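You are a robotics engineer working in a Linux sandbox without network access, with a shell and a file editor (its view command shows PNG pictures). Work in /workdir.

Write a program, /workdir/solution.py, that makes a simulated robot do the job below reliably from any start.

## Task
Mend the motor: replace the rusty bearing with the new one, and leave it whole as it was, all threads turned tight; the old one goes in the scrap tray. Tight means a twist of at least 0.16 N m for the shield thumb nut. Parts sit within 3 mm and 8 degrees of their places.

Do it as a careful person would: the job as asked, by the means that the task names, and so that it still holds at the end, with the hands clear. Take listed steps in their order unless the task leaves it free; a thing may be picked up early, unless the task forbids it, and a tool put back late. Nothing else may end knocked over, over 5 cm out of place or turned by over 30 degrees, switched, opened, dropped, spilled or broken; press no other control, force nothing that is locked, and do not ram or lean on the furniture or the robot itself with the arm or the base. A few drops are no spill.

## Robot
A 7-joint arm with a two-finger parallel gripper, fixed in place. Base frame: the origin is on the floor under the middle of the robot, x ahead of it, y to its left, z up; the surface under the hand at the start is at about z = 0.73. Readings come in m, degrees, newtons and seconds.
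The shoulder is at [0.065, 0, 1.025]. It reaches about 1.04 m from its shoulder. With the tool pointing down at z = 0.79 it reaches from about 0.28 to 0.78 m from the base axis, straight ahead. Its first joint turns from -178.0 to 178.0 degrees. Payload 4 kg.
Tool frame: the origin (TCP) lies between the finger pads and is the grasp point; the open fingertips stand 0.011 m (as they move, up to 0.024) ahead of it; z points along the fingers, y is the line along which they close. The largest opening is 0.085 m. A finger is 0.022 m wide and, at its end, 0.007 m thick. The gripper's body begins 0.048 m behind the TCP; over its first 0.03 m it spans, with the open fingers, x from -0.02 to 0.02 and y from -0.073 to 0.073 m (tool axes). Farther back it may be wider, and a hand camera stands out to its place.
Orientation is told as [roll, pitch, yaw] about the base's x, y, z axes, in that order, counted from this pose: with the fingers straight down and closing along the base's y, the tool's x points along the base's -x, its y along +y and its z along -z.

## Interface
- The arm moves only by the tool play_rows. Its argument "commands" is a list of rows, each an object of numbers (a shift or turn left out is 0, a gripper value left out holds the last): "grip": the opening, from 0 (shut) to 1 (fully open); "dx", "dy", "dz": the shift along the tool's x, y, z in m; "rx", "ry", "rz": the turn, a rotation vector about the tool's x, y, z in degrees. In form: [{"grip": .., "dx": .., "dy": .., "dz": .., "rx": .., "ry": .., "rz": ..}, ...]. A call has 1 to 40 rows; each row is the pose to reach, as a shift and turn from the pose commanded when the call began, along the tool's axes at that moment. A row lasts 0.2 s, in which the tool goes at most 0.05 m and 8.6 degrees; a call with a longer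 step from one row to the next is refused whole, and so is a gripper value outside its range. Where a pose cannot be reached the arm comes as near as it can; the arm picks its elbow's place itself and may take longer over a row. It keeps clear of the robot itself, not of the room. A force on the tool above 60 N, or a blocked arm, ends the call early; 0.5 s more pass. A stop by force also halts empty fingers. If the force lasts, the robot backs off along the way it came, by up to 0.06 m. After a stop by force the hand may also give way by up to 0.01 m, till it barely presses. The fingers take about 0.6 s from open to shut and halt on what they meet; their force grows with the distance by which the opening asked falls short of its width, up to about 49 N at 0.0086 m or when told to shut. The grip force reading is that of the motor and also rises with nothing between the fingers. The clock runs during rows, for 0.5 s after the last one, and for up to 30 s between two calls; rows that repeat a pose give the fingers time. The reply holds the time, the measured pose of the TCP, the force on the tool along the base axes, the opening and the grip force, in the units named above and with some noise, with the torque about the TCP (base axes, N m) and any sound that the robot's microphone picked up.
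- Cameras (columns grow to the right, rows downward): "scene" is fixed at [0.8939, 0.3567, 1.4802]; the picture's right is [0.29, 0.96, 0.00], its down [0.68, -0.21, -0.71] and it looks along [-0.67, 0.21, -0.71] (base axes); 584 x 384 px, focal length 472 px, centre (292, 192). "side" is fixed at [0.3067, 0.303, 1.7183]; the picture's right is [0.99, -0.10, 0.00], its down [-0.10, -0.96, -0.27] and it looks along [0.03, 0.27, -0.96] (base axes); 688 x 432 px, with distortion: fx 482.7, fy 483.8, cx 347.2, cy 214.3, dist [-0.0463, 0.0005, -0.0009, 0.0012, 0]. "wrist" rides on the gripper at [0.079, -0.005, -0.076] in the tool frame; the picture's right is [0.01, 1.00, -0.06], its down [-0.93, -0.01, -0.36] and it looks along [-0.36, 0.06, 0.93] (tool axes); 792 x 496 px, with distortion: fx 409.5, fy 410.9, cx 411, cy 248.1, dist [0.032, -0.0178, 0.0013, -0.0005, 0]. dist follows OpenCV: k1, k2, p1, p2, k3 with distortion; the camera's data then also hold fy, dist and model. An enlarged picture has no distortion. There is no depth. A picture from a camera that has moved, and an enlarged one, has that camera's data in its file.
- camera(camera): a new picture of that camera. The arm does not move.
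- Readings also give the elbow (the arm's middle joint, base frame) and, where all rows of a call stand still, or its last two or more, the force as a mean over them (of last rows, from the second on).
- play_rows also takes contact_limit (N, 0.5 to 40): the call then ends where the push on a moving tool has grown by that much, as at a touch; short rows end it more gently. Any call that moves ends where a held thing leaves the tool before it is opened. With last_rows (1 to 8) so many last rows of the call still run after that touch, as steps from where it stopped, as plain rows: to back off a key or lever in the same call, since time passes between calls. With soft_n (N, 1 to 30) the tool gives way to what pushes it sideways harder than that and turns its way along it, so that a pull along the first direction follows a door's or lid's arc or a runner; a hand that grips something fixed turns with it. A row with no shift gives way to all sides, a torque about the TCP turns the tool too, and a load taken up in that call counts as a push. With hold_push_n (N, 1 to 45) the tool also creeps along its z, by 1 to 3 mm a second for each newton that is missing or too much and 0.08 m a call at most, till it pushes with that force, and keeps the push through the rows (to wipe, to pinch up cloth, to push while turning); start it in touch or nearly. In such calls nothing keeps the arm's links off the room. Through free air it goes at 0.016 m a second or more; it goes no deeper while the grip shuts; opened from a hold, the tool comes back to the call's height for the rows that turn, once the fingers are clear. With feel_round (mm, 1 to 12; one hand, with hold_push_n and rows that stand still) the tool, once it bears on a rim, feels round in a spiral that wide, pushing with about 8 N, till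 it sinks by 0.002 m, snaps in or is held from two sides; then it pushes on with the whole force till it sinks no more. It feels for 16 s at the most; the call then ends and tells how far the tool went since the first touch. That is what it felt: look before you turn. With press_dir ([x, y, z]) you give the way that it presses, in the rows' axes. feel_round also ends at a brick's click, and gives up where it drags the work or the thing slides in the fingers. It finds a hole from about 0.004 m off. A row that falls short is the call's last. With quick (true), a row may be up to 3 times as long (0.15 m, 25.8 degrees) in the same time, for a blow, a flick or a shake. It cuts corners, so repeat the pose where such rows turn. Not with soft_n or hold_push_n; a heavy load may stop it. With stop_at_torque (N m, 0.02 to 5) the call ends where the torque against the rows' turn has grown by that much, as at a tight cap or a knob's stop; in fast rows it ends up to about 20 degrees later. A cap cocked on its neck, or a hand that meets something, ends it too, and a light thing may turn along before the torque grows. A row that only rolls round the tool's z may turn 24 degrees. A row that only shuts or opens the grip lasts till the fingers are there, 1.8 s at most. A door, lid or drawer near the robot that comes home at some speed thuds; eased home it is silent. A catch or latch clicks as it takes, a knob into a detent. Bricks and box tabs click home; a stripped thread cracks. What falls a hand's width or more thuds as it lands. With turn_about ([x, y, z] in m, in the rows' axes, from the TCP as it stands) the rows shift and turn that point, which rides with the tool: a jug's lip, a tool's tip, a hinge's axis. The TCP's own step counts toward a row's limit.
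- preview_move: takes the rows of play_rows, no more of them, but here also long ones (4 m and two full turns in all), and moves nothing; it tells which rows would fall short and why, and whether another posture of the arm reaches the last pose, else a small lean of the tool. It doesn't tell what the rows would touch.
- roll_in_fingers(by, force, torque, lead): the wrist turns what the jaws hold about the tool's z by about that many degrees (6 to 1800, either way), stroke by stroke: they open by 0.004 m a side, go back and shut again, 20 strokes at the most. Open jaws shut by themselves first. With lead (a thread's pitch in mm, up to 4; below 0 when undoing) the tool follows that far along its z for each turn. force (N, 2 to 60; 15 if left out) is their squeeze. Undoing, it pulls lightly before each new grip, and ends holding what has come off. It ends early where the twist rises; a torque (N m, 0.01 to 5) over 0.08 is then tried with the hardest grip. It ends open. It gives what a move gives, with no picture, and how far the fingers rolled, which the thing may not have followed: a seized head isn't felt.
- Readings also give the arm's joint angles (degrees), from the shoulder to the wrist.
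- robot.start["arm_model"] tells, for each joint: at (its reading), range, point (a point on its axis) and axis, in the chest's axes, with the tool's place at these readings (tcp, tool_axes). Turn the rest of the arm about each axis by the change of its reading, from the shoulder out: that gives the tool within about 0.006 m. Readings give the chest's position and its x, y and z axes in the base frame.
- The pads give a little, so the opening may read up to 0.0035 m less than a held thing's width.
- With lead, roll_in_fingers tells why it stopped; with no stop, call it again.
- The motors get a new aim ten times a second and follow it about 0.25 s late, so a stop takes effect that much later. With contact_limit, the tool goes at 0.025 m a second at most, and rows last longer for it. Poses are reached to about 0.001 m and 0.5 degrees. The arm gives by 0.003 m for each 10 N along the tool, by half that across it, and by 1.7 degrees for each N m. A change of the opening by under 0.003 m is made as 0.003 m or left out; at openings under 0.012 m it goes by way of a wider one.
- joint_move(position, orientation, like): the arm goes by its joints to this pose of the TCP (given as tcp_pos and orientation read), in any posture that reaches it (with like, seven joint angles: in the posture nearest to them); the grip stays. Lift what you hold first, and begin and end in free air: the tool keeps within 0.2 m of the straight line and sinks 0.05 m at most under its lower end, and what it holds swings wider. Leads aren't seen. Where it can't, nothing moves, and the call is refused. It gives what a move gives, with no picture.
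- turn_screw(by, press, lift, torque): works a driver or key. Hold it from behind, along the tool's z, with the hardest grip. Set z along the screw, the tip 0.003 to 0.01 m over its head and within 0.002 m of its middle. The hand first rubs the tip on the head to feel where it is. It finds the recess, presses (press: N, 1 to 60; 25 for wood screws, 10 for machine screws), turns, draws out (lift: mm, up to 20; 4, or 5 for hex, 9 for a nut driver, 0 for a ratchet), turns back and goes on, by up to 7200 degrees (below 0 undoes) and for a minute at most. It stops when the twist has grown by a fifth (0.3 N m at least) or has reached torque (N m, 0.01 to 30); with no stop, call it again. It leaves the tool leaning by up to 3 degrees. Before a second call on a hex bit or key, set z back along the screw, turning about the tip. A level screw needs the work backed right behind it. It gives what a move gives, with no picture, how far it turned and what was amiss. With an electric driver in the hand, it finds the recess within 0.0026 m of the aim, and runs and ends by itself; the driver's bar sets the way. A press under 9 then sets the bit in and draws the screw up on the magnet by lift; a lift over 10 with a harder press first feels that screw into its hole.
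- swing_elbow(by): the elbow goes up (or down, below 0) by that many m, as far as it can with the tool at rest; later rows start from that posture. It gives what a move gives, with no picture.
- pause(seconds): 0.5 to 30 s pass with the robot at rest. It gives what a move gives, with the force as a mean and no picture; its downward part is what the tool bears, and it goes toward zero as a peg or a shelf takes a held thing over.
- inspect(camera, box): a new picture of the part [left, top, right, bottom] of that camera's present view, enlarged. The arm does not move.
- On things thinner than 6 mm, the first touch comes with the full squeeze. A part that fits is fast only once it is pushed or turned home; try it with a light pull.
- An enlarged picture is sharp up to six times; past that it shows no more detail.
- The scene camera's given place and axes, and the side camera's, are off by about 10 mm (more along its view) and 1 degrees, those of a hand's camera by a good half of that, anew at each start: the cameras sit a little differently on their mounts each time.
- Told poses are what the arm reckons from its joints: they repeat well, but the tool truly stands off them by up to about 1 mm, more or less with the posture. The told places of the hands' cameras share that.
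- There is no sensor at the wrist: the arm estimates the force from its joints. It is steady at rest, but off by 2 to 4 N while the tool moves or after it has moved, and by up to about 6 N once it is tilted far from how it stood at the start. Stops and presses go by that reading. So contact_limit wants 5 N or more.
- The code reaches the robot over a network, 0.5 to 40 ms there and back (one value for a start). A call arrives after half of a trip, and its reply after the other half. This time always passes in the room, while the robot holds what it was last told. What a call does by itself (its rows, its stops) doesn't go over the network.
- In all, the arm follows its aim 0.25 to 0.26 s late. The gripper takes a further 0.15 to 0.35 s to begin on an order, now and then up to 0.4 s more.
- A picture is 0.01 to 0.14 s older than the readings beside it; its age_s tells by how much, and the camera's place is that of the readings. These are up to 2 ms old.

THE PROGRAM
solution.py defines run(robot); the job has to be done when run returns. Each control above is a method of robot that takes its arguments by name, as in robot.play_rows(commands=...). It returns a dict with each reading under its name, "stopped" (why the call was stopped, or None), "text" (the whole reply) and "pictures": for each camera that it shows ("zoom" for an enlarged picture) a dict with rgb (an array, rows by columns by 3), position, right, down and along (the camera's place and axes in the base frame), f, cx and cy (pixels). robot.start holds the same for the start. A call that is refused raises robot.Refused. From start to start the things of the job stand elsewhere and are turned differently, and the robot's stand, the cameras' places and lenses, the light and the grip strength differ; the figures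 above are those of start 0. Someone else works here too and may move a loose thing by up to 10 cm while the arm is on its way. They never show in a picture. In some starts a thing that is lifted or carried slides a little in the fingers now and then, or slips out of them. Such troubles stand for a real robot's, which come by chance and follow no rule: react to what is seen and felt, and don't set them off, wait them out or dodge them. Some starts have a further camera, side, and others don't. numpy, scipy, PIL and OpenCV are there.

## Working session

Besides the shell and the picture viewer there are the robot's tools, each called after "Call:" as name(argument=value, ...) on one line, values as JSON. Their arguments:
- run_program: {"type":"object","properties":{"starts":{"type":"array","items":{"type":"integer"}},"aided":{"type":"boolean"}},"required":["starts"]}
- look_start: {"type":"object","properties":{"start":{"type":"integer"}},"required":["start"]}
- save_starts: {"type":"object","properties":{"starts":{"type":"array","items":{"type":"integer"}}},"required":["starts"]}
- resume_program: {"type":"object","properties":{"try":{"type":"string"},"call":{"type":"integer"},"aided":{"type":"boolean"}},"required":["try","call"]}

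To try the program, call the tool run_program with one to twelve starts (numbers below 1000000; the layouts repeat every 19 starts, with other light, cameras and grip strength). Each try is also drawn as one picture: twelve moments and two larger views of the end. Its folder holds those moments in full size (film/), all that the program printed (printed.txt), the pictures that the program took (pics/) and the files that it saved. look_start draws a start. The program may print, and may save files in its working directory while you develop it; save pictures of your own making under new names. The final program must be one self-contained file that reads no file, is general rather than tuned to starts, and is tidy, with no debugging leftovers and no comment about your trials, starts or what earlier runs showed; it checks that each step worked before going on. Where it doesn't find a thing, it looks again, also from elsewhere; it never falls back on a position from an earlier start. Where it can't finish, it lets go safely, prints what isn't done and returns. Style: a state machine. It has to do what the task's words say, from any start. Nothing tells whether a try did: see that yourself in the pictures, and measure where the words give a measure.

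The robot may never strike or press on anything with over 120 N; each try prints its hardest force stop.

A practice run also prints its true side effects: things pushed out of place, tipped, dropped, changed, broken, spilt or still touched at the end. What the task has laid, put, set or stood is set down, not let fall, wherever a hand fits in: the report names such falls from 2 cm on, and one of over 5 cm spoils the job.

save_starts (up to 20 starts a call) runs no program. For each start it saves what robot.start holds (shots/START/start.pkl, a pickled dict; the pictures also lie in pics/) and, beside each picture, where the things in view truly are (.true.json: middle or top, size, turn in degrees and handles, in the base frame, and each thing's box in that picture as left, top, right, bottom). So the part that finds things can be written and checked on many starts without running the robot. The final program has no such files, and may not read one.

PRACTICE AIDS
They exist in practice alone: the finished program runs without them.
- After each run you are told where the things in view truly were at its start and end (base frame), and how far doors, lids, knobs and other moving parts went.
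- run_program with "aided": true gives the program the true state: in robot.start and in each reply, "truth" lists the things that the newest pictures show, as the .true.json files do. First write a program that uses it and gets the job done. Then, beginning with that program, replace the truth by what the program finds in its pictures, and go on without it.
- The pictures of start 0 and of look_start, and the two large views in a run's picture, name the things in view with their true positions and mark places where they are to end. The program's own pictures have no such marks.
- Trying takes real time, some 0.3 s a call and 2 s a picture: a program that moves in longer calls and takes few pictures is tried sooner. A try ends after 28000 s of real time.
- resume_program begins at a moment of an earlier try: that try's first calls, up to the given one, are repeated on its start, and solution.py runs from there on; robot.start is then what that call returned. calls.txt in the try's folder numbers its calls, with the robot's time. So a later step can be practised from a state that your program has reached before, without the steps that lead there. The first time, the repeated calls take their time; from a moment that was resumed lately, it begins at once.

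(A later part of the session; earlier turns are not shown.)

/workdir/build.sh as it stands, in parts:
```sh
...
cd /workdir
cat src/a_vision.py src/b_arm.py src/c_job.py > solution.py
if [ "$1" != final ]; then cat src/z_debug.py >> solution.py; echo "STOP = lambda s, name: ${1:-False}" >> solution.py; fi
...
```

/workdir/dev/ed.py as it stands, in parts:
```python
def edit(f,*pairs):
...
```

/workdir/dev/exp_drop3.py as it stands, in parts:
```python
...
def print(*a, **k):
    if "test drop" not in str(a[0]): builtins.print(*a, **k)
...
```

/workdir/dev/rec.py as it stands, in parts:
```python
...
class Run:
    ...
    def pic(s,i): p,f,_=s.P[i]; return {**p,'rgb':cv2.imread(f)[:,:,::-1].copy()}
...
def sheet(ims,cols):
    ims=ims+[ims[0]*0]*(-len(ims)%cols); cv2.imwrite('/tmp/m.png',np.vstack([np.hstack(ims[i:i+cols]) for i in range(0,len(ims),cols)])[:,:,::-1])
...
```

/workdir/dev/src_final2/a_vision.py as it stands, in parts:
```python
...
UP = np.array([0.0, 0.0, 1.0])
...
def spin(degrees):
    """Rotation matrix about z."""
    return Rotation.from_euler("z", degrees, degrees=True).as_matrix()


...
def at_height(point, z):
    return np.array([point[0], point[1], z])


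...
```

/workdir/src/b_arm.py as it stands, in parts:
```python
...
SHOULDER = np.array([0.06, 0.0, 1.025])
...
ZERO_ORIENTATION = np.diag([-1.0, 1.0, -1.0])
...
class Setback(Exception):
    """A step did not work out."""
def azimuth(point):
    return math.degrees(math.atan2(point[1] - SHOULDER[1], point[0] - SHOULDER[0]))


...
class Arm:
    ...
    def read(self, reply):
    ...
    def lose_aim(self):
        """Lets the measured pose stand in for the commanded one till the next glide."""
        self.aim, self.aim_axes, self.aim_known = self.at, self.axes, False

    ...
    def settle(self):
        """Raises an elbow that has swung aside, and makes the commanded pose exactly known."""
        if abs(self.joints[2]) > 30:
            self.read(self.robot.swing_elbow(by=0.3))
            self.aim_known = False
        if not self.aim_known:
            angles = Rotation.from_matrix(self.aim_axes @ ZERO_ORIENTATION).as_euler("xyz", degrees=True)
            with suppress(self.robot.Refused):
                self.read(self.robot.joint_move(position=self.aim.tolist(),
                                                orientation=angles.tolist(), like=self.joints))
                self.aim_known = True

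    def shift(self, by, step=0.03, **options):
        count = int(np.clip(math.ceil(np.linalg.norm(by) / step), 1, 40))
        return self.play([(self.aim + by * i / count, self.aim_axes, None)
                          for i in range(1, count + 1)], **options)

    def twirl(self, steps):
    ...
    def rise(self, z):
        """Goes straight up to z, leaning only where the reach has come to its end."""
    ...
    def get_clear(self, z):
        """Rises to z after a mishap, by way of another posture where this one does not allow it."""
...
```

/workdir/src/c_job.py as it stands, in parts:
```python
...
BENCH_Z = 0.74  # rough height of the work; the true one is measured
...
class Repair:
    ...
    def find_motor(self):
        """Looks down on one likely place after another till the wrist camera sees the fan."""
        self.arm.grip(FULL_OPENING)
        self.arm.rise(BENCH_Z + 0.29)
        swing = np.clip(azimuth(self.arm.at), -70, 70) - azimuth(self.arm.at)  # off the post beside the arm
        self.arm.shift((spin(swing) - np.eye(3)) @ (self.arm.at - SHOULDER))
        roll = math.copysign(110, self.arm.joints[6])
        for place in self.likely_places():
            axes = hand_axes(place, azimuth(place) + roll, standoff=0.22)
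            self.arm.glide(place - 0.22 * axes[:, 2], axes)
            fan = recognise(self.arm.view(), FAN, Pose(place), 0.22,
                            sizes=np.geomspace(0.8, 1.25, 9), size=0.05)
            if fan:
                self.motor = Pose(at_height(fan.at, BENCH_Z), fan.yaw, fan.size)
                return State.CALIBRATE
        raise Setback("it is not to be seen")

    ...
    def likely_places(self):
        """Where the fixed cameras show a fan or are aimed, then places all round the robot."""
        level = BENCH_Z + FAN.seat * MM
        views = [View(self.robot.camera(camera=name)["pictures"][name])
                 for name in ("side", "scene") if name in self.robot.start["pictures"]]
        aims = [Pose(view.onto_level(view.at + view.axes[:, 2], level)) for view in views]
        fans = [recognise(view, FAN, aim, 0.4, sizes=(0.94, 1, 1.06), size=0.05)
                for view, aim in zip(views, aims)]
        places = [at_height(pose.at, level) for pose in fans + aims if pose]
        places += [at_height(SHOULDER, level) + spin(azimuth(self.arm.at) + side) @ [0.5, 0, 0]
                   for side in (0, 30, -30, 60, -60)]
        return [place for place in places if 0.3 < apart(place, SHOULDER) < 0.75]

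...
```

```bash
cd /workdir && python3 - <<'E'
import pickle
for r,n in (('049',14),('052',19)):
    R=pickle.load(open(f'runs/{r}_start327/rec.pkl','rb'))
    print('==',r)
    for name,k,rep in R[:n]:
        if isinstance(rep,str): print(name,rep); continue
        if name in('camera','inspect'): continue
        print(name,len(k.get('commands',())),rep['tcp_pos'],rep['orientation'],rep['joint angles'],rep.get('elbow'),'|',rep['text'].split('\n')[0][:260])
print(R[0][2]['text'][:1500])
print(R[2][2]['text'][:1500])
print(R[4][2]['text'][:1500])
E
```

```text
== 049
start 0 [-0.0078, 0.3762, 1.108] [0.0, 0.0, 0.1] [99.0, 9.4, -1.2, 84.7, 0.2, 85.8, 79.9] [0.0552, 0.0689, 1.4402] | t: 0.0
play_rows 1 [-0.0076, 0.3762, 1.108] [0.0, 0.0, 0.1] [99.0, 9.4, -1.2, 84.7, 0.1, 85.8, 80.0] [0.0552, 0.0689, 1.4402] | t: 1.2
play_rows 10 [0.0143, 0.3799, 1.1026] [0.0, 0.1, -0.4] [99.8, 9.4, 3.9, 85.6, -0.7, 85.0, 83.7] [0.054, 0.0689, 1.44] | t: 3.0
play_rows 1 [0.0136, 0.38, 1.1029] [0.0, 0.0, -0.4] [99.8, 9.4, 3.8, 85.6, -0.7, 84.9, 83.6] [0.054, 0.0689, 1.44] | t: 3.7
play_rows 9 [0.3076, 0.4403, 1.0313] [0.3, -0.1, -9.7] [76.5, 28.5, 27.1, 73.7, -12.9, 80.3, 120.2] [0.1131, 0.197, 1.3929] | t: 8.2
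joint_move 0 [0.308, 0.4399, 1.0302] [0.2, 0.0, -9.6] [74.7, 28.3, 24.2, 73.7, -11.5, 80.1, 119.2] [0.119, 0.193, 1.3941] | t: 9.1
pause 0 [0.308, 0.4402, 1.0301] [0.2, 0.0, -9.6] [74.8, 28.4, 24.2, 73.7, -11.5, 80.1, 119.2] [0.1189, 0.1939, 1.3937] | t: 10.1
play_rows 3 [0.2967, 0.3558, 1.0005] [0.2, 0.0, -10.0] [73.3, 18.9, 23.5, 93.5, -8.1, 69.1, 121.9] [0.1051, 0.1312, 1.4221] | t: 12.0
pause 0 [0.2968, 0.3559, 1.0005] [0.2, 0.0, -10.0] [73.3, 18.9, 23.5, 93.4, -8.1, 69.1, 121.9] [0.1051, 0.1312, 1.4221] | t: 13.1
== 052
start 0 [-0.0078, 0.3762, 1.108] [0.0, 0.0, 0.1] [99.0, 9.4, -1.2, 84.7, 0.2, 85.8, 79.9] [0.0552, 0.0689, 1.4402] | t: 0.0
play_rows 1 [-0.0076, 0.3762, 1.108] [0.0, 0.0, 0.1] [99.0, 9.4, -1.2, 84.7, 0.1, 85.8, 80.0] [0.0552, 0.0689, 1.4402] | t: 1.2
play_rows 7 [-0.0067, 0.3762, 1.108] [0.0, 0.1, 0.1] [98.6, 9.4, -1.5, 84.7, 0.2, 85.8, 80.0] [0.0552, 0.0689, 1.4402] | t: 2.0
play_rows 1 [-0.0069, 0.3762, 1.1081] [0.0, 0.0, 0.1] [98.6, 9.4, -1.5, 84.7, 0.2, 85.8, 80.0] [0.0552, 0.0689, 1.4402] | t: 2.7
play_rows 7 [0.021, 0.3734, 1.1079] [0.1, 0.1, 0.1] [99.1, 8.3, 4.1, 86.0, -0.7, 85.6, 85.1] [0.0558, 0.0611, 1.441] | t: 3.6
play_rows 1 [0.0208, 0.3736, 1.1077] [0.0, 0.0, 0.1] [99.1, 8.4, 4.0, 86.0, -0.6, 85.6, 85.0] [0.056, 0.0619, 1.4411] | t: 4.4
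play_rows 6 [0.0683, 0.3679, 1.1084] [0.1, 0.1, 0.1] [107.1, 7.2, 21.9, 87.6, -2.9, 85.6, 94.9] [0.049, 0.0551, 1.442] | t: 5.7
play_rows 1 [0.0679, 0.3681, 1.1083] [0.0, 0.0, 0.1] [107.1, 7.3, 21.8, 87.6, -2.7, 85.6, 94.8] [0.049, 0.0551, 1.442] | t: 6.4
play_rows 5 [0.139, 0.3535, 1.108] [0.0, 0.1, 0.1] [123.7, 8.4, 55.3, 89.3, -7.0, 86.0, 111.8] [0.0301, 0.06, 1.44] | t: 9.0
play_rows 1 [0.1385, 0.3543, 1.108] [0.0, 0.0, 0.1] [123.8, 8.4, 55.2, 89.2, -7.0, 85.9, 111.7] [0.0301, 0.06, 1.44] | t: 9.7
play_rows 2 [0.1845, 0.3408, 1.1078] [0.0, 0.1, 0.1] [125.0, 10.7, 67.9, 89.4, -10.0, 86.6, 123.2] [0.0191, 0.0741, 1.4369] | t: 11.1
play_rows 6 [0.1899, 0.3466, 1.1051] [0.2, 0.0, -0.2] [122.8, 12.0, 67.2, 88.9, -11.2, 86.3, 124.4] [0.0168, 0.0833, 1.435] | t: 12.6
play_rows 1 [0.1899, 0.3462, 1.1053] [0.2, 0.0, -0.2] [122.8, 12.0, 67.2, 88.9, -11.2, 86.3, 124.4] [0.0168, 0.0833, 1.435] | t: 13.3
play_rows 1 [0.1899, 0.3462, 1.1053] [0.2, 0.0, -0.2] [122.8, 12.0, 67.2, 88.9, -11.2, 86.3, 124.4] [0.0168, 0.0833, 1.435] | t: 14.0
play_rows 5 [0.1989, 0.3533, 1.0993] [0.1, 0.0, -0.7] [119.6, 14.1, 66.6, 88.2, -13.1, 86.1, 126.5] [0.0142, 0.0991, 1.4309] | t: 15.2
t: 0.0
tcp_pos: [-0.0078, 0.3762, 1.108]
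orientation: [0.0, 0.0, 0.1]
contact_force: [-0.3, -0.1, 0.2]
wrist_torque: [0.01, -0.05, -0.02]
gripper_width: 0.0852
grip_force: 0.1
joint angles: [99.0, 9.4, -1.2, 84.7, 0.2, 85.8, 79.9]
elbow: [0.0552, 0.0689, 1.4402]
chest position: [-0.0001, -0.0001, 1.0247]
chest axes: [[1.0, 0.0004, 0.0], [-0.0004, 1.0, 0.0], [0.0, 0.0, 1.0]]
t: 2.0
tcp_pos: [-0.0067, 0.3762, 1.108]
orientation: [0.0, 0.1, 0.1]
contact_force: [0.5, -0.7, -1.3]
wrist_torque: [0.13, 0.08, 0.02]
gripper_width: 0.0852
grip_force: 0.1
joint angles: [98.6, 9.4, -1.5, 84.7, 0.2, 85.8, 80.0]
elbow: [0.0552, 0.0689, 1.4402]
out of reach, approached as far as the arm can: row 2 (row 2: the arm would meet the robot's body; short by 0.019 m and 0.0 degrees)
joints allow a turn about the tool's z of: [10.0, -10.0]
chest position: [-0.0002, -0.0001, 1.0247]
chest axes: [[1.0, 0.0, 0.0001], [0.0, 1.0, 0.0], [-0.0001, 0.0, 1.0]]
stops so far: 1
stopped in row 2: the arm was blocked (arm near the robot's body); the commanded pose is now the measured one
t: 3.6
tcp_pos: [0.021, 0.3734, 1.1079]
orientation: [0.1, 0.1, 0.1]
contact_force: [0.7, 1.0, -1.7]
wrist_torque: [-0.19, 0.1, -0.08]
gripper_width: 0.0852
grip_force: 0.1
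joint angles: [99.1, 8.3, 4.1, 86.0, -0.7, 85.6, 85.1]
elbow: [0.0558, 0.0611, 1.441]
out of reach, approached as far as the arm can: row 2 (row 2: the arm would meet the robot's body; short by 0.028 m and 0.0 degrees)
joints allow a turn about the tool's z of: [200.0, 0.0]
chest position: [-0.0001, -0.0001, 1.0247]
chest axes: [[1.0, 0.0, 0.0], [0.0, 1.0, 0.0], [0.0, 0.0, 1.0]]
stops so far: 1
```

```bash
cd /workdir && python3 - <<'E'
import sys; sys.path.insert(0,'dev')
from rec import *
r=Run('052_start327')
s=r.R[0][2]
print(s['arm_model'])
import glob
print(sorted(glob.glob(r.d+'/pics/*'))[:8])
p=s['pictures']['scene']; print(p)
E
cat > /tmp/exp.py <<'E'
import numpy as np, math
def run(robot):
    s=robot.start; j=list(s["joint angles"]); at=np.array(s["tcp_pos"]); sh=np.array([0.065,0,0])
    az=math.degrees(math.atan2(at[1],at[0]-0.065)); sw=float(np.clip(az,-70,70)-az); a=math.radians(sw)
    R=np.array([[math.cos(a),-math.sin(a),0],[math.sin(a),math.cos(a),0],[0,0,1]])
    to=sh+R@(at-sh); j[0]+=sw; o=list(s["orientation"]); o[2]+=sw
    for rows in ([{"dx":-0.1}],[{"dx":0.1}],[{"dx":-0.02}],[{"dx":0.02}],[{"dx":-0.2}],[{"dy":0.1}],[{"dz":0.1}]):
        print(rows, robot.preview_move(commands=rows)["text"][:300])
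    try:
        r=robot.joint_move(position=to.tolist(),orientation=o,like=j); print(r["text"])
    except robot.Refused as e: print("REFUSED",e)
E
cp /tmp/exp.py solution.py
```

```text
{'at': [99.0, 9.39, -1.15, 84.71, 0.15, 85.85, 79.94], 'range': [[-175.0, 175.0], [-126.0, 126.0], [-175.0, 175.0], [2.0, 145.0], [-175.0, 175.0], [-117.0, 117.0], [-175.0, 175.0]], 'point': [[0.06, 0.0, -0.1284], [0.0653, 0.0008, 0.0], [0.0662, 0.0358, 0.2076], [0.0546, 0.0686, 0.4151], [0.0117, 0.2721, 0.4002], [-0.0071, 0.376, 0.3926], [-0.0074, 0.3761, 0.2252]], 'axis': [[0.0, 0.0, 1.0], [-0.9877, -0.1564, 0.0], [0.0255, -0.1612, -0.9866], [-0.9844, -0.176, 0.0033], [0.1758, -0.9818, 0.0716], [-0.9844, -0.1762, 0.0007], [0.0008, -0.0007, 1.0]], 'slides': [False, False, False, False, False, False, False], 'tcp': [-0.0075, 0.3762, 0.0831], 'tool_axes': [[-1.0, -0.0015, 0.0008], [-0.0015, 1.0, 0.0007], [-0.0008, 0.0007, -1.0]]}
['/workdir/runs/052_start327/pics/000_scene.json', '/workdir/runs/052_start327/pics/000_scene.png', '/workdir/runs/052_start327/pics/000_side.json', '/workdir/runs/052_start327/pics/000_side.png', '/workdir/runs/052_start327/pics/000_wrist.json', '/workdir/runs/052_start327/pics/000_wrist.png', '/workdir/runs/052_start327/pics/013_side.json', '/workdir/runs/052_start327/pics/013_side.png']
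{'position': array([0.7882, 0.0372, 1.5373]), 'right': array([0.6351, 0.7724, 0.    ]), 'down': array([ 0.5791, -0.4762, -0.6617]), 'along': array([-0.5111,  0.4203, -0.7497]), 'f': 402.5, 'cx': 292.0, 'cy': 192.0, 'age_s': 0.092}
```

Call:
run_program(starts=[327], aided=true)

```text
start 327: the program ran to its end; ended at 2 s after 8 calls; force stops 0; side effects: none; picture: runs/053_start327/film.png
truly, at the start (base frame, m): new bearing middle [0.455, 0.327, 0.751], turned -3.0 degrees; motor end shield middle [0.303, 0.433, 0.814], turned -3.0 degrees; motor fan middle [0.303, 0.44, 0.841], turned -3.0 degrees; shield thumb nut middle [0.241, 0.436, 0.817], turned -3.0 degrees; shaft cap middle [0.303, 0.433, 0.871], turned -3.0 degrees; motor scrap top [0.585, 0.326, 0.75], turned -167.0 degrees; blue shirt middle [-0.17, 0.638, 0.782], its own corners (two of the hem, then the upper outer ends) [[-0.076, 0.642, 0.742], [-0.181, 0.62, 0.74], [-0.083, 0.763, 0.751], [-0.104, 0.575, 0.74]], the middle of its top edge [-0.279, 0.676, 0.744], 12% lying open
truly, at the end (base frame, m): new bearing middle [0.455, 0.327, 0.751], turned -3.0 degrees; motor end shield middle [0.303, 0.433, 0.814], turned -3.0 degrees; motor fan middle [0.303, 0.44, 0.841], turned -3.0 degrees; shield thumb nut middle [0.364, 0.43, 0.818], turned 11.0 degrees; shaft cap middle [0.303, 0.433, 0.871], turned -3.0 degrees; motor scrap top [0.585, 0.326, 0.75], turned -167.0 degrees; fan motor middle [0.303, 0.433, 0.81], turned -3.0 degrees; motor job board middle [0.302, 0.423, 0.741], turned -3.0 degrees
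[{'dx': -0.1}] would fall short: row 1 (row 1: the arm would meet the robot's body; short by 0.078 m and 0.0 degrees; another posture of the arm reaches the last pose)
[{'dx': 0.1}] would fall short: row 1 (row 1: the arm would meet the robot's body; short by 0.1 m and 0.0 degrees; another posture of the arm reaches the last pose)
[{'dx': -0.02}] every row is in reach
[{'dx': 0.02}] would fall short: row 1 (row 1: the arm would meet the robot's body; short by 0.02 m and 0.0 degrees; another posture of the arm reaches the last pose)
[{'dx': -0.2}] would fall short: row 1 (row 1: the arm would meet the robot's body; short by 0.178 m and 0.0 degrees; another posture of the arm reaches the last pose)
[{'dy': 0.1}] would fall short: row 1 (row 1: the arm would meet the robot's body; short by 0.098 m and 0.0 degrees; another posture of the arm reaches the last pose)
[{'dz': 0.1}] would fall short: row 1 (row 1: the arm would meet the robot's body; short by 0.09 m and 0.0 degrees; another posture of the arm reaches the last pose)
t: 2.3
tcp_pos: [0.1965, 0.3603, 1.1074]
orientation: [0.0, -0.1, -30.9]
contact_force: [0.1, -1.7, -2.3]
wrist_torque: [0.26, -0.08, -0.01]
gripper_width: 0.0852
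grip_force: 0.1
joint angles: [66.7, 10.0, -3.0, 84.1, 0.6, 86.0, 79.5]
elbow: [0.0941, 0.0642, 1.4389]
chest position: [-0.0001, -0.0001, 1.0247]
chest axes: [[1.0, 0.0, 0.0], [0.0, 1.0, 0.0], [0.0, 0.0, 1.0]]
```

```bash
cd /workdir && grep -l "robot's body\|arm's reach" runs/0[345]*/printed.txt | while read f; do echo $f; grep -h "robot's body\|arm's reach" $f | cut -c1-120 | head -3; done; cat dev/ed.py
python3 - <<'E'
import sys; sys.path.insert(0,'dev')
from ed import edit
edit('b_arm.py',('''        if not self.aim_known:
            angles = Rotation.from_matrix(self.aim_axes @ ZERO_ORIENTATION).as_euler("xyz", degrees=True)
            with suppress(self.robot.Refused):
                self.read(self.robot.joint_move(position=self.aim.tolist(),
                                                orientation=angles.tolist(), like=self.joints))
                self.aim_known = True
''','''        if not self.aim_known:
            self.swing(0.0)

    def swing(self, degrees):
        """Goes by the joints to the commanded pose, turned that far about the first joint."""
        at, axes = SHOULDER + spin(degrees) @ (self.aim - SHOULDER), spin(degrees) @ self.aim_axes
        angles = Rotation.from_matrix(axes @ ZERO_ORIENTATION).as_euler("xyz", degrees=True)
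        posture = [self.joints[0] + float(degrees), *self.joints[1:]]
        with suppress(self.robot.Refused):
            self.read(self.robot.joint_move(position=at.tolist(), orientation=angles.tolist(), like=posture))
            self.aim, self.aim_axes, self.aim_known = at, axes, True
'''))
edit('c_job.py',('''        self.arm.rise(BENCH_Z + 0.29)
        swing = np.clip(azimuth(self.arm.at), -70, 70) - azimuth(self.arm.at)  # off the post beside the arm
        self.arm.shift((spin(swing) - np.eye(3)) @ (self.arm.at - SHOULDER))
''','''        self.arm.get_clear(BENCH_Z + 0.29)
        facing = azimuth(self.arm.at)
        if abs(facing) > 70:  # out there a post beside the arm may bar straight moves
            self.arm.swing(math.copysign(70, facing) - facing)
'''))
E
./build.sh 'name=="calibrate"'
```

```text
runs/048_start327/printed.txt
FIND_MOTOR, motor: the move left the arm's reach
runs/048_start329/printed.txt
SECURE, second nut: the move left the arm's reach
SECURE, second nut: the move left the arm's reach
TAKE_OFF, second nut: the move left the arm's reach
runs/049_start327/printed.txt
FIND_MOTOR, motor: the move left the arm's reach
runs/050_start327/printed.txt
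FIND_MOTOR, motor: the move left the arm's reach
FIND_MOTOR, motor: the move left the arm's reach
FIND_MOTOR, motor: the move left the arm's reach
runs/052_start327/printed.txt
FIND_MOTOR, motor: stopped in row 2: the arm was blocked (arm near the robot's body); the commanded pose is now the meas
FIND_MOTOR, motor: the move left the arm's reach
FIND_MOTOR, motor: the move left the arm's reach
runs/053_start327/printed.txt
[{'dx': -0.1}] would fall short: row 1 (row 1: the arm would meet the robot's body; short by 0.078 m and 0.0 degrees; an
[{'dx': 0.1}] would fall short: row 1 (row 1: the arm would meet the robot's body; short by 0.1 m and 0.0 degrees; anoth
[{'dx': 0.02}] would fall short: row 1 (row 1: the arm would meet the robot's body; short by 0.02 m and 0.0 degrees; ano
def edit(f,*pairs):
    f='/workdir/src/'+f; s=open(f).read()
    for p in pairs:
        if len(p)==2:
            assert s.count(p[0])==1,(s.count(p[0]),p[0]); s=s.replace(*p)
        else:
            assert s.count(p[0])==1,(s.count(p[0]),p[0]); i=s.index(p[0]); j=s.index(p[1],i+1); s=s[:i]+p[2]+s[j:]
    open(f,'w').write(s)
1711 solution.py
```

Call:
run_program(starts=[327,1012,29,1])

```text
start 327: the program ran to its end; ended at 66 s after 61 calls; force stops 0; side effects: none; picture: runs/054_start327/film.png
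truly, at the start (base frame, m): new bearing middle [0.455, 0.327, 0.751], turned -3.0 degrees; motor end shield middle [0.303, 0.433, 0.814], turned -3.0 degrees; motor fan middle [0.303, 0.44, 0.841], turned -3.0 degrees; shield thumb nut middle [0.241, 0.436, 0.817], turned -3.0 degrees; shaft cap middle [0.303, 0.433, 0.871], turned -3.0 degrees; motor scrap top [0.585, 0.326, 0.75], turned -167.0 degrees; blue shirt middle [-0.17, 0.638, 0.782], its own corners (two of the hem, then the upper outer ends) [[-0.076, 0.642, 0.742], [-0.181, 0.62, 0.74], [-0.083, 0.763, 0.751], [-0.104, 0.575, 0.74]], the middle of its top edge [-0.279, 0.676, 0.744], 12% lying open
truly, at the end (base frame, m): new bearing middle [0.455, 0.327, 0.751], turned -3.0 degrees; motor end shield middle [0.303, 0.433, 0.814], turned -3.0 degrees; motor fan middle [0.303, 0.44, 0.841], turned -3.0 degrees; shield thumb nut middle [0.241, 0.436, 0.817], turned -3.0 degrees; shaft cap middle [0.303, 0.433, 0.871], turned -3.0 degrees; motor scrap top [0.585, 0.326, 0.75], turned -167.0 degrees; fan motor middle [0.303, 0.433, 0.81], turned -3.0 degrees; motor job board middle [0.302, 0.423, 0.741], turned -3.0 degrees; motor leaflet middle [0.32, 0.752, 0.868], turned -3.0 degrees; scrap tray middle [0.585, 0.326, 0.758], turned -167.0 degrees
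stopped by hook
sim 66.0 real 58 calls 61 pics 21

start 1012: the program ran to its end; ended at 37 s after 38 calls; force stops 0; side effects: none; picture: runs/054_start1012/film.png
truly, at the start (base frame, m): new bearing middle [0.352, 0.492, 0.749], turned 12.0 degrees; motor end shield middle [0.178, 0.554, 0.809], turned 12.0 degrees; motor fan middle [0.176, 0.56, 0.835], turned 12.0 degrees; shield thumb nut middle [0.12, 0.541, 0.812], turned 12.0 degrees; shield thumb nut middle [0.235, 0.566, 0.814], turned 176.0 degrees; shaft cap middle [0.178, 0.554, 0.864], turned 12.0 degrees; motor scrap top [0.486, 0.514, 0.748], turned 4.0 degrees; blue shirt middle [-0.332, 0.632, 0.781], its own corners (two of the hem, then the upper outer ends) [[-0.242, 0.66, 0.741], [-0.338, 0.612, 0.739], [-0.28, 0.775, 0.749], [-0.252, 0.588, 0.738]], the middle of its top edge [-0.447, 0.641, 0.742], 12% lying open; fan motor middle [0.178, 0.554, 0.805], turned 12.0 degrees; motor job board middle [0.18, 0.544, 0.739], turned 12.0 degrees; washing basket middle [-0.344, 0.653, 0.778], turned 102.0 degrees
truly, at the end (base frame, m): new bearing middle [0.352, 0.492, 0.749], turned 12.0 degrees; motor end shield middle [0.178, 0.554, 0.809], turned 12.0 degrees; motor fan middle [0.176, 0.56, 0.835], turned 12.0 degrees; shield thumb nut middle [0.12, 0.541, 0.812], turned 12.0 degrees; shield thumb nut middle [0.235, 0.566, 0.814], turned 176.0 degrees; shaft cap middle [0.178, 0.554, 0.864], turned 12.0 degrees; motor scrap top [0.486, 0.514, 0.748], turned 4.0 degrees; fan motor middle [0.178, 0.554, 0.805], turned 12.0 degrees; motor job board middle [0.18, 0.544, 0.739], turned 12.0 degrees; scrap tray middle [0.486, 0.514, 0.755], turned 4.0 degrees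; motor leaflet middle [0.21, 0.912, 0.866], turned 5.0 degrees
stopped by hook
sim 36.8 real 37 calls 38 pics 15

start 29: the program ran to its end; ended at 40 s after 39 calls; force stops 0; side effects: none; picture: runs/054_start29/film.png
truly, at the start (base frame, m): new bearing middle [0.191, -0.61, 0.753], turned -105.0 degrees; motor end shield middle [0.321, -0.492, 0.812], turned -105.0 degrees; motor fan middle [0.327, -0.493, 0.837], turned -105.0 degrees; shield thumb nut middle [0.336, -0.436, 0.815], turned -105.0 degrees; shield thumb nut middle [0.307, -0.547, 0.816], turned -153.0 degrees; shaft cap middle [0.321, -0.492, 0.866], turned -105.0 degrees; motor scrap top [0.162, -0.722, 0.752], turned -105.0 degrees; scrap tray middle [0.162, -0.722, 0.759], turned -105.0 degrees
truly, at the end (base frame, m): new bearing middle [0.191, -0.61, 0.753], turned -105.0 degrees; motor end shield middle [0.321, -0.492, 0.812], turned -105.0 degrees; motor fan middle [0.327, -0.493, 0.837], turned -105.0 degrees; shield thumb nut middle [0.336, -0.436, 0.815], turned -105.0 degrees; shield thumb nut middle [0.307, -0.547, 0.816], turned -153.0 degrees; shaft cap middle [0.321, -0.492, 0.866], turned -105.0 degrees; motor scrap top [0.162, -0.722, 0.752], turned -105.0 degrees; fan motor middle [0.321, -0.492, 0.808], turned -105.0 degrees; motor job board middle [0.312, -0.489, 0.743], turned -105.0 degrees; motor leaflet middle [0.62, -0.541, 0.87], turned -113.0 degrees; scrap tray middle [0.162, -0.722, 0.759], turned -105.0 degrees
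stopped by hook
sim 40.3 real 40 calls 39 pics 15

start 1: the program ran to its end; ended at 41 s after 38 calls; force stops 0; side effects: none; picture: runs/054_start1/film.png
truly, at the start (base frame, m): new bearing middle [0.235, 0.486, 0.745], turned 57.0 degrees; motor end shield middle [0.083, 0.636, 0.819], turned 15.0 degrees; motor fan middle [0.082, 0.643, 0.846], turned 15.0 degrees; shield thumb nut middle [0.024, 0.621, 0.824], turned -38.0 degrees; shield thumb nut middle [0.143, 0.652, 0.822], turned 15.0 degrees; shaft cap middle [0.083, 0.636, 0.876], turned 15.0 degrees; motor scrap top [0.368, 0.616, 0.755], turned 15.0 degrees
truly, at the end (base frame, m): new bearing middle [0.235, 0.486, 0.745], turned 57.0 degrees; motor end shield middle [0.083, 0.636, 0.819], turned 15.0 degrees; motor fan middle [0.082, 0.643, 0.846], turned 15.0 degrees; shield thumb nut middle [0.024, 0.621, 0.824], turned -38.0 degrees; shield thumb nut middle [0.143, 0.652, 0.822], turned 15.0 degrees; shaft cap middle [0.083, 0.636, 0.876], turned 15.0 degrees; motor scrap top [0.368, 0.616, 0.755], turned 15.0 degrees; fan motor middle [0.083, 0.636, 0.815], turned 15.0 degrees; motor job board middle [0.086, 0.627, 0.746], turned 15.0 degrees; motor leaflet middle [0.111, 0.932, 0.873], turned 21.0 degrees; scrap tray middle [0.368, 0.616, 0.762], turned 15.0 degrees
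stopped by hook
sim 41.1 real 39 calls 38 pics 15
```

```bash
cd /workdir && head -34 runs/054_start327/log.txt | cut -c1-170; python3 - <<'E'
import sys; sys.path.insert(0,'dev')
from rec import *
r=Run('054_start327')
ims=[]
for i in range(1,10):
    im=r.pic(i)['rgb']; ims.append(cv2.resize(im,(440,275)))
sheet(ims,3)
E
```

```text
   0    0.0 p0   STATE find_motor  0
   1    1.2 p0       . play_ 1 -7.6,376.2,1108.0 o 0.0,0.0,0.1 F -0.3,-0.1,0.1 w 85.2 0.0 j3 -1   
   2    3.5 p0       . joint 0 -20.1,345.0,1101.3 o -5.1,5.8,13.6 F 1.3,0.7,-1.6 w 85.2 0.0 j3 -3 the arm was blocked (arm near the robot's bod  
   5    5.7 p2       . play_ 5 2.0,476.1,1006.3 o -3.0,7.1,34.3 F 0.6,-0.3,-0.9 w 85.2 0.1 j3 -5   
   6    6.7 p2       . pause 0 2.2,475.6,1005.9 o -2.9,7.0,34.2 F 0.3,-0.1,-0.6 w 85.2 0.0 j3 -5   
   8    7.9 p3       . play_ 1 -16.6,455.4,1009.6 o -2.5,7.1,37.1 F 0.8,-0.9,-1.9 w 85.2 0.1 j3 -7   
   9    8.9 p3       . pause 0 -16.5,455.4,1009.9 o -2.5,7.2,37.0 F 0.7,-0.8,-1.7 w 85.2 0.0 j3 -7   
  11   10.2 p4       . play_ 2 40.2,481.4,1002.3 o -3.5,6.9,29.7 F 0.3,-0.7,-1.1 w 85.2 0.0 j3 -5   
  12   11.2 p4       . pause 0 39.9,481.0,1002.5 o -3.5,6.8,29.8 F 0.7,-1.1,-1.1 w 85.2 0.0 j3 -5   
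  14   12.4 p5       . play_ 2 -12.9,468.0,1007.6 o -2.5,7.0,36.1 F 0.6,0.3,-1.4 w 85.2 0.2 j3 -6   
  15   13.4 p5       . pause 0 -12.5,468.0,1007.6 o -2.5,7.1,36.0 F 0.5,0.0,-1.1 w 85.2 0.1 j3 -6   
  17   17.5 p6       . play_ 10 -288.9,260.7,1053.0 o 2.6,7.0,77.3 F 1.4,-1.0,-1.3 w 85.2 0.1 j3 -77   
  18   18.3 p6       . swing 0 -289.2,260.8,1052.9 o 2.7,7.1,77.2 F 0.9,-0.7,-0.7 w 85.2 0.0 j3 -77   
  19   20.7 p6       . joint 0 -53.6,486.5,1030.0 o 0.1,-0.1,32.9 F 0.3,-0.8,-1.7 w 85.2 0.1 j3 -55   
  20   21.8 p6       . pause 0 -53.6,486.5,1030.0 o 0.1,0.0,32.9 F 0.4,-0.8,-1.6 w 85.2 0.0 j3 -55   
  22   25.0 p7       . play_ 8 -282.0,365.6,1030.3 o 0.2,0.0,63.0 F 0.2,-1.2,-1.5 w 85.2 0.1 j3 -60   
  23   25.8 p7       . swing 0 -281.9,365.5,1030.3 o 0.2,0.0,63.0 F 0.2,-1.2,-1.5 w 85.2 0.1 j3 -60   
  24   26.6 p7       . joint 0 -281.9,365.5,1030.3 o 0.2,0.0,63.0 F 0.2,-1.2,-1.5 w 85.2 0.0 j3 -60   
  25   27.6 p7       . pause 0 -281.9,365.5,1030.3 o 0.2,0.0,63.0 F 0.2,-1.1,-1.5 w 85.2 0.0 j3 -60   
  27   31.4 p8       . play_ 15 206.0,478.0,1029.5 o 0.1,0.3,3.1 F 0.1,-0.9,-1.5 w 85.2 0.0 j3 -48   
  28   33.7 p8       . swing 0 205.7,478.6,1029.9 o 0.1,0.1,3.2 F 0.3,-1.3,-1.3 w 85.2 0.1 j3 -2   
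  29   34.4 p8       . joint 0 205.7,478.6,1029.9 o 0.1,0.1,3.2 F 0.3,-1.3,-1.4 w 85.2 0.1 j3 -2   
  30   35.5 p8       . pause 0 205.7,478.6,1029.8 o 0.1,0.1,3.3 F 0.4,-1.3,-1.4 w 85.2 0.0 j3 -2   
  31   35.5 p9     find_motor (313.2,435.4,740.0|-2.7|1.0523|0.0,0.0)
  31   35.5 p9   STATE calibrate  30
  32   37.3 p9       . play_ 5 298.9,356.3,999.7 o 0.2,0.3,-10.3 F 0.7,-0.8,-1.3 w 85.2 0.1 j3 4   
  33   38.3 p9       . pause 0 298.8,356.4,999.9 o 0.0,0.2,-10.2 F 0.5,-0.9,-0.8 w 85.2 0.0 j3 4   
  36   40.7 p11      . play_ 5 324.0,494.6,950.5 o 0.0,0.2,-10.2 F 0.8,-0.3,-1.6 w 85.2 0.1 j3 2   
  37   41.7 p11      . pause 0 324.0,494.6,950.5 o 0.0,0.2,-10.2 F 0.8,-0.3,-1.7 w 85.2 0.1 j3 2   
  40   45.5 p13      . play_ 12 313.1,435.7,950.0 o 0.0,0.2,-100.1 F 0.6,0.1,-0.7 w 85.2 0.1 j3 24   
  41   46.5 p13      . pause 0 313.2,435.8,950.2 o 0.0,0.2,-100.1 F 0.5,0.0,-0.7 w 85.2 0.0 j3 24   
  44   49.6 p15      . play_ 12 327.2,513.9,999.6 o -0.1,0.1,169.8 F 1.1,0.2,-1.9 w 85.2 0.0 j3 45   
  45   51.0 p15      . swing 0 327.3,514.2,999.8 o -0.1,0.0,169.8 F 0.9,-0.9,-1.3 w 85.2 0.0 j3 28   
  46   51.8 p15      . joint 0 327.2,514.2,999.4 o -0.1,0.0,169.8 F 0.8,-0.8,-1.2 w 85.2 0.0 j3 28   
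```

View /tmp/m.png

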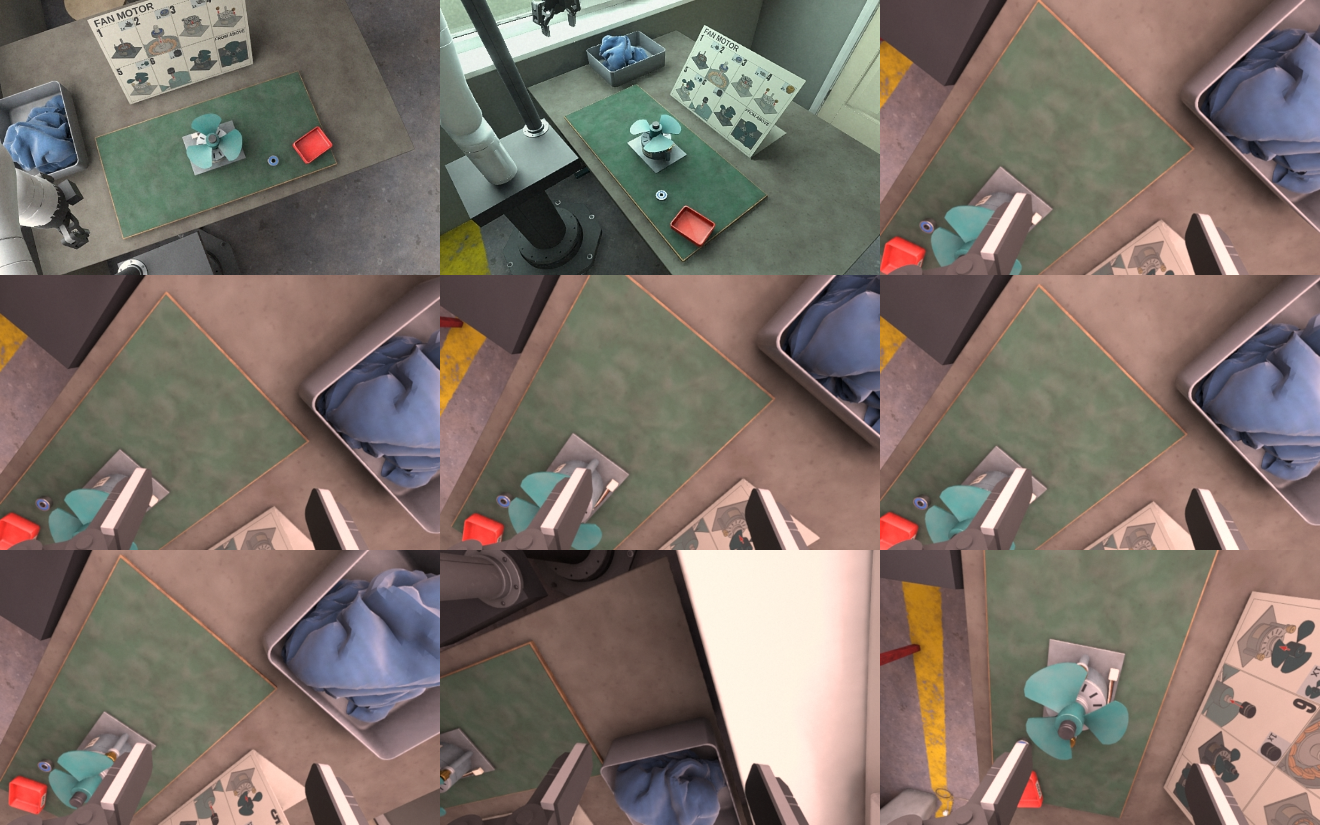

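```bash
cd /workdir && python3 - <<'E'
import pickle,glob,collections,numpy as np
c=collections.Counter(); n=0
for f in sorted(glob.glob('runs/0[345]*/rec.pkl')):
    try: R=pickle.load(open(f,'rb'))
    except Exception: continue
    for name,k,rep in R:
        if name in('joint_move','swing_elbow','pause'):
            if isinstance(rep,str): c[name,'refused',rep[:70]]+=1
            else:
                c[name,'stop',(rep['stopped'] or '')[:70]]+=1
                if name=='joint_move':
                    e=np.linalg.norm(np.array(rep['tcp_pos'])-k['position'])
                    if e>0.003: print(f,e,rep['stopped'])
for k,v in c.most_common(): print(v,k)
E
```

```text
runs/054_start327/rec.pkl 0.21124526799570564 the arm was blocked (arm near the robot's body); the commanded pose is now the measured one
6677 ('pause', 'stop', '')
2426 ('joint_move', 'stop', '')
444 ('swing_elbow', 'stop', '')
16 ('joint_move', 'refused', 'it found no way there; nothing moved')
1 ('joint_move', 'stop', "the arm was blocked (arm near the robot's body); the commanded pose is")
```

```bash
cd /workdir && cat > solution.py <<'E'
def run(robot):
    robot.play_rows(commands=[{"grip":1}])
    def pv():
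        for d in ((-0.3,0.06,0.08),(-0.1,0,0),(-0.1,0.1,0.1),(0,0.1,0.1),(0,0,0.1),(0,0,-0.05),(-0.1,0,0.1),(0,-0.05,0)):
            rows=[dict(zip(("dx","dy","dz"),[x*i/8 for x in d])) for i in range(1,9)]
            print(d, robot.preview_move(commands=rows)["text"][:90])
    pv()
    for by in (-0.02,-0.05):
        try:
            r=robot.swing_elbow(by=by); print(r["joint angles"],r["elbow"],r["stopped"],r["tcp_pos"]); pv()
        except robot.Refused as e: print("REFUSED",e)
E
```

```text
(no output)
```

Call:
run_program(starts=[327], aided=true)

```text
start 327: the program ran to its end; ended at 3 s after 27 calls; force stops 0; side effects: none; picture: runs/055_start327/film.png
truly, at the start (base frame, m): new bearing middle [0.455, 0.327, 0.751], turned -3.0 degrees; motor end shield middle [0.303, 0.433, 0.814], turned -3.0 degrees; motor fan middle [0.303, 0.44, 0.841], turned -3.0 degrees; shield thumb nut middle [0.241, 0.436, 0.817], turned -3.0 degrees; shaft cap middle [0.303, 0.433, 0.871], turned -3.0 degrees; motor scrap top [0.585, 0.326, 0.75], turned -167.0 degrees; blue shirt middle [-0.17, 0.638, 0.782], its own corners (two of the hem, then the upper outer ends) [[-0.076, 0.642, 0.742], [-0.181, 0.62, 0.74], [-0.083, 0.763, 0.751], [-0.104, 0.575, 0.74]], the middle of its top edge [-0.279, 0.676, 0.744], 12% lying open
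truly, at the end (base frame, m): new bearing middle [0.455, 0.327, 0.751], turned -3.0 degrees; motor end shield middle [0.303, 0.433, 0.814], turned -3.0 degrees; motor fan middle [0.303, 0.44, 0.841], turned -3.0 degrees; shield thumb nut middle [0.241, 0.436, 0.817], turned -3.0 degrees; shaft cap middle [0.303, 0.433, 0.871], turned -3.0 degrees; motor scrap top [0.585, 0.326, 0.75], turned -167.0 degrees; blue shirt middle [-0.17, 0.638, 0.782], its own corners (two of the hem, then the upper outer ends) [[-0.076, 0.642, 0.742], [-0.181, 0.62, 0.74], [-0.083, 0.763, 0.751], [-0.104, 0.575, 0.74]], the middle of its top edge [-0.279, 0.676, 0.744], 12% lying open
(-0.3, 0.06, 0.08) would fall short: row 1 (row 1: the arm would meet the robot's body; short by 0.01 m and 0
(-0.1, 0, 0) would fall short: row 6 (row 6: the arm would meet the robot's body; short by 0.013 m and 
(-0.1, 0.1, 0.1) every row is in reach
(0, 0.1, 0.1) every row is in reach
(0, 0, 0.1) every row is in reach
(0, 0, -0.05) would fall short: row 2, 3, 4, 5, 6, 7, 8 (row 2: the arm would meet the robot's body; sho
(-0.1, 0, 0.1) every row is in reach
(0, -0.05, 0) every row is in reach
[99.0, 9.4, -1.2, 84.7, 0.1, 85.8, 80.0] [0.0552, 0.0689, 1.4402] None [-0.0076, 0.3762, 1.108]
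(-0.3, 0.06, 0.08) would fall short: row 1 (row 1: the arm would meet the robot's body; short by 0.01 m and 0
(-0.1, 0, 0) would fall short: row 6 (row 6: the arm would meet the robot's body; short by 0.013 m and 
(-0.1, 0.1, 0.1) every row is in reach
(0, 0.1, 0.1) every row is in reach
(0, 0, 0.1) every row is in reach
(0, 0, -0.05) would fall short: row 2, 3, 4, 5, 6, 7, 8 (row 2: the arm would meet the robot's body; sho
(-0.1, 0, 0.1) every row is in reach
(0, -0.05, 0) every row is in reach
[99.0, 9.4, -1.2, 84.7, 0.1, 85.8, 80.0] [0.0549, 0.068, 1.4399] None [-0.0076, 0.3762, 1.108]
(-0.3, 0.06, 0.08) would fall short: row 1 (row 1: the arm would meet the robot's body; short by 0.01 m and 0
(-0.1, 0, 0) would fall short: row 6 (row 6: the arm would meet the robot's body; short by 0.013 m and 
(-0.1, 0.1, 0.1) every row is in reach
(0, 0.1, 0.1) every row is in reach
(0, 0, 0.1) every row is in reach
(0, 0, -0.05) would fall short: row 2, 3, 4, 5, 6, 7, 8 (row 2: the arm would meet the robot's body; sho
(-0.1, 0, 0.1) every row is in reach
(0, -0.05, 0) every row is in reach
```

```bash
cd /workdir && python3 - <<'E'
import sys; sys.path.insert(0,'dev')
from ed import edit
edit('b_arm.py',('''            self.swing(0.0)
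''','''    def shift(self''','''            angles = Rotation.from_matrix(self.aim_axes @ ZERO_ORIENTATION).as_euler("xyz", degrees=True)
            with suppress(self.robot.Refused):
                stopped = self.read(self.robot.joint_move(position=self.aim.tolist(),
                                                          orientation=angles.tolist(), like=self.joints))
                self.aim_known = True
                if stopped:
                    self.lose_aim()
                    raise Setback(stopped)

'''))
edit('c_job.py',('''        self.arm.get_clear(BENCH_Z + 0.29)
''','''        roll = math.copysign(110''','''        self.arm.get_clear(BENCH_Z + 0.29)
        self.arm.shift((BENCH_Z + 0.29 - self.arm.aim[2]) * UP)  # higher up, the robot may be in its own way
'''),
('''        places += [at_height(SHOULDER, level) + spin(azimuth(self.arm.at) + side) @ [0.5, 0, 0]
                   for side in (0, 30, -30, 60, -60)]
''','''        ahead = np.clip(azimuth(self.arm.at), -45, 45)
        places += [at_height(SHOULDER, level) + spin(ahead + side) @ [0.5, 0, 0]
                   for side in (0, 30, -30, 60, -60)]
'''),
('then places all round the robot.','then places in an arc before the robot.'))
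E
sed -n '/def settle/,/def shift/p' src/b_arm.py; sed -n '/def find_motor/,/def calibrate/p' src/c_job.py; ./build.sh; awk 'length>110' src/[abc]*.py
```

```text
    def settle(self):
        """Raises an elbow that has swung aside, and makes the commanded pose exactly known."""
        if abs(self.joints[2]) > 30:
            self.read(self.robot.swing_elbow(by=0.3))
            self.aim_known = False
        if not self.aim_known:
            angles = Rotation.from_matrix(self.aim_axes @ ZERO_ORIENTATION).as_euler("xyz", degrees=True)
            with suppress(self.robot.Refused):
                stopped = self.read(self.robot.joint_move(position=self.aim.tolist(),
                                                          orientation=angles.tolist(), like=self.joints))
                self.aim_known = True
                if stopped:
                    self.lose_aim()
                    raise Setback(stopped)

    def shift(self, by, step=0.03, **options):
    def find_motor(self):
        """Looks down on one likely place after another till the wrist camera sees the fan."""
        self.arm.grip(FULL_OPENING)
        self.arm.get_clear(BENCH_Z + 0.29)
        self.arm.shift((BENCH_Z + 0.29 - self.arm.aim[2]) * UP)  # higher up, the robot may be in its own way
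        roll = math.copysign(110, self.arm.joints[6])
        for place in self.likely_places():
            axes = hand_axes(place, azimuth(place) + roll, standoff=0.22)
            self.arm.glide(place - 0.22 * axes[:, 2], axes)
            fan = recognise(self.arm.view(), FAN, Pose(place), 0.22,
                            sizes=np.geomspace(0.8, 1.25, 9), size=0.05)
            if fan:
                self.motor = Pose(at_height(fan.at, BENCH_Z), fan.yaw, fan.size)
                return State.CALIBRATE
        raise Setback("it is not to be seen")

    def calibrate(self):
1708 solution.py
```

Call:
run_program(starts=[327,329,337,338,339,340,341,342,343,344,345,348])

```text
start 327: the simulator could not run this start; take another

start 329: the simulator could not run this start; take another

start 337: the simulator could not run this start; take another

start 338: the simulator could not run this start; take another

start 339: the simulator could not run this start; take another

start 340: the simulator could not run this start; take another

start 341: the simulator could not run this start; take another

start 342: the simulator could not run this start; take another

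start 343: the simulator could not run this start; take another

start 344: the program ran to its end; ended at 20 s after 30 calls; force stops 0; side effects: none; picture: runs/056_start344/film.png
truly, at the start (base frame, m): new bearing middle [0.584, 0.349, 0.745], turned -8.0 degrees; motor end shield middle [0.451, 0.468, 0.807], turned -8.0 degrees; motor fan middle [0.452, 0.475, 0.833], turned -8.0 degrees; shield thumb nut middle [0.511, 0.46, 0.81], turned -8.0 degrees; shaft cap middle [0.451, 0.468, 0.863], turned -8.0 degrees; motor scrap top [0.699, 0.332, 0.744], turned -8.0 degrees
truly, at the end (base frame, m): new bearing middle [0.584, 0.349, 0.745], turned -8.0 degrees; motor end shield middle [0.451, 0.468, 0.807], turned -8.0 degrees; motor fan middle [0.452, 0.475, 0.833], turned -8.0 degrees; shield thumb nut middle [0.511, 0.46, 0.81], turned -8.0 degrees; shaft cap middle [0.451, 0.468, 0.863], turned -8.0 degrees; motor scrap top [0.699, 0.332, 0.744], turned -8.0 degrees; fan motor middle [0.451, 0.468, 0.803], turned -8.0 degrees; motor job board middle [0.45, 0.459, 0.734], turned -8.0 degrees; scrap tray middle [0.699, 0.332, 0.751], turned -8.0 degrees
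FIND_MOTOR, motor: the move left the arm's reach
FIND_MOTOR, motor: the move left the arm's reach
FIND_MOTOR, motor: the move left the arm's reach
FIND_MOTOR, motor: the move left the arm's reach
FIND_MOTOR, motor: the move left the arm's reach
FIND_MOTOR, motor: the move left the arm's reach
Not done: the new bearing is not in place; the rusty bearing is not in the tray
sim 19.6 real 20 calls 30 pics 12

start 345: the simulator could not run this start; take another

start 348: the simulator could not run this start; take another
```

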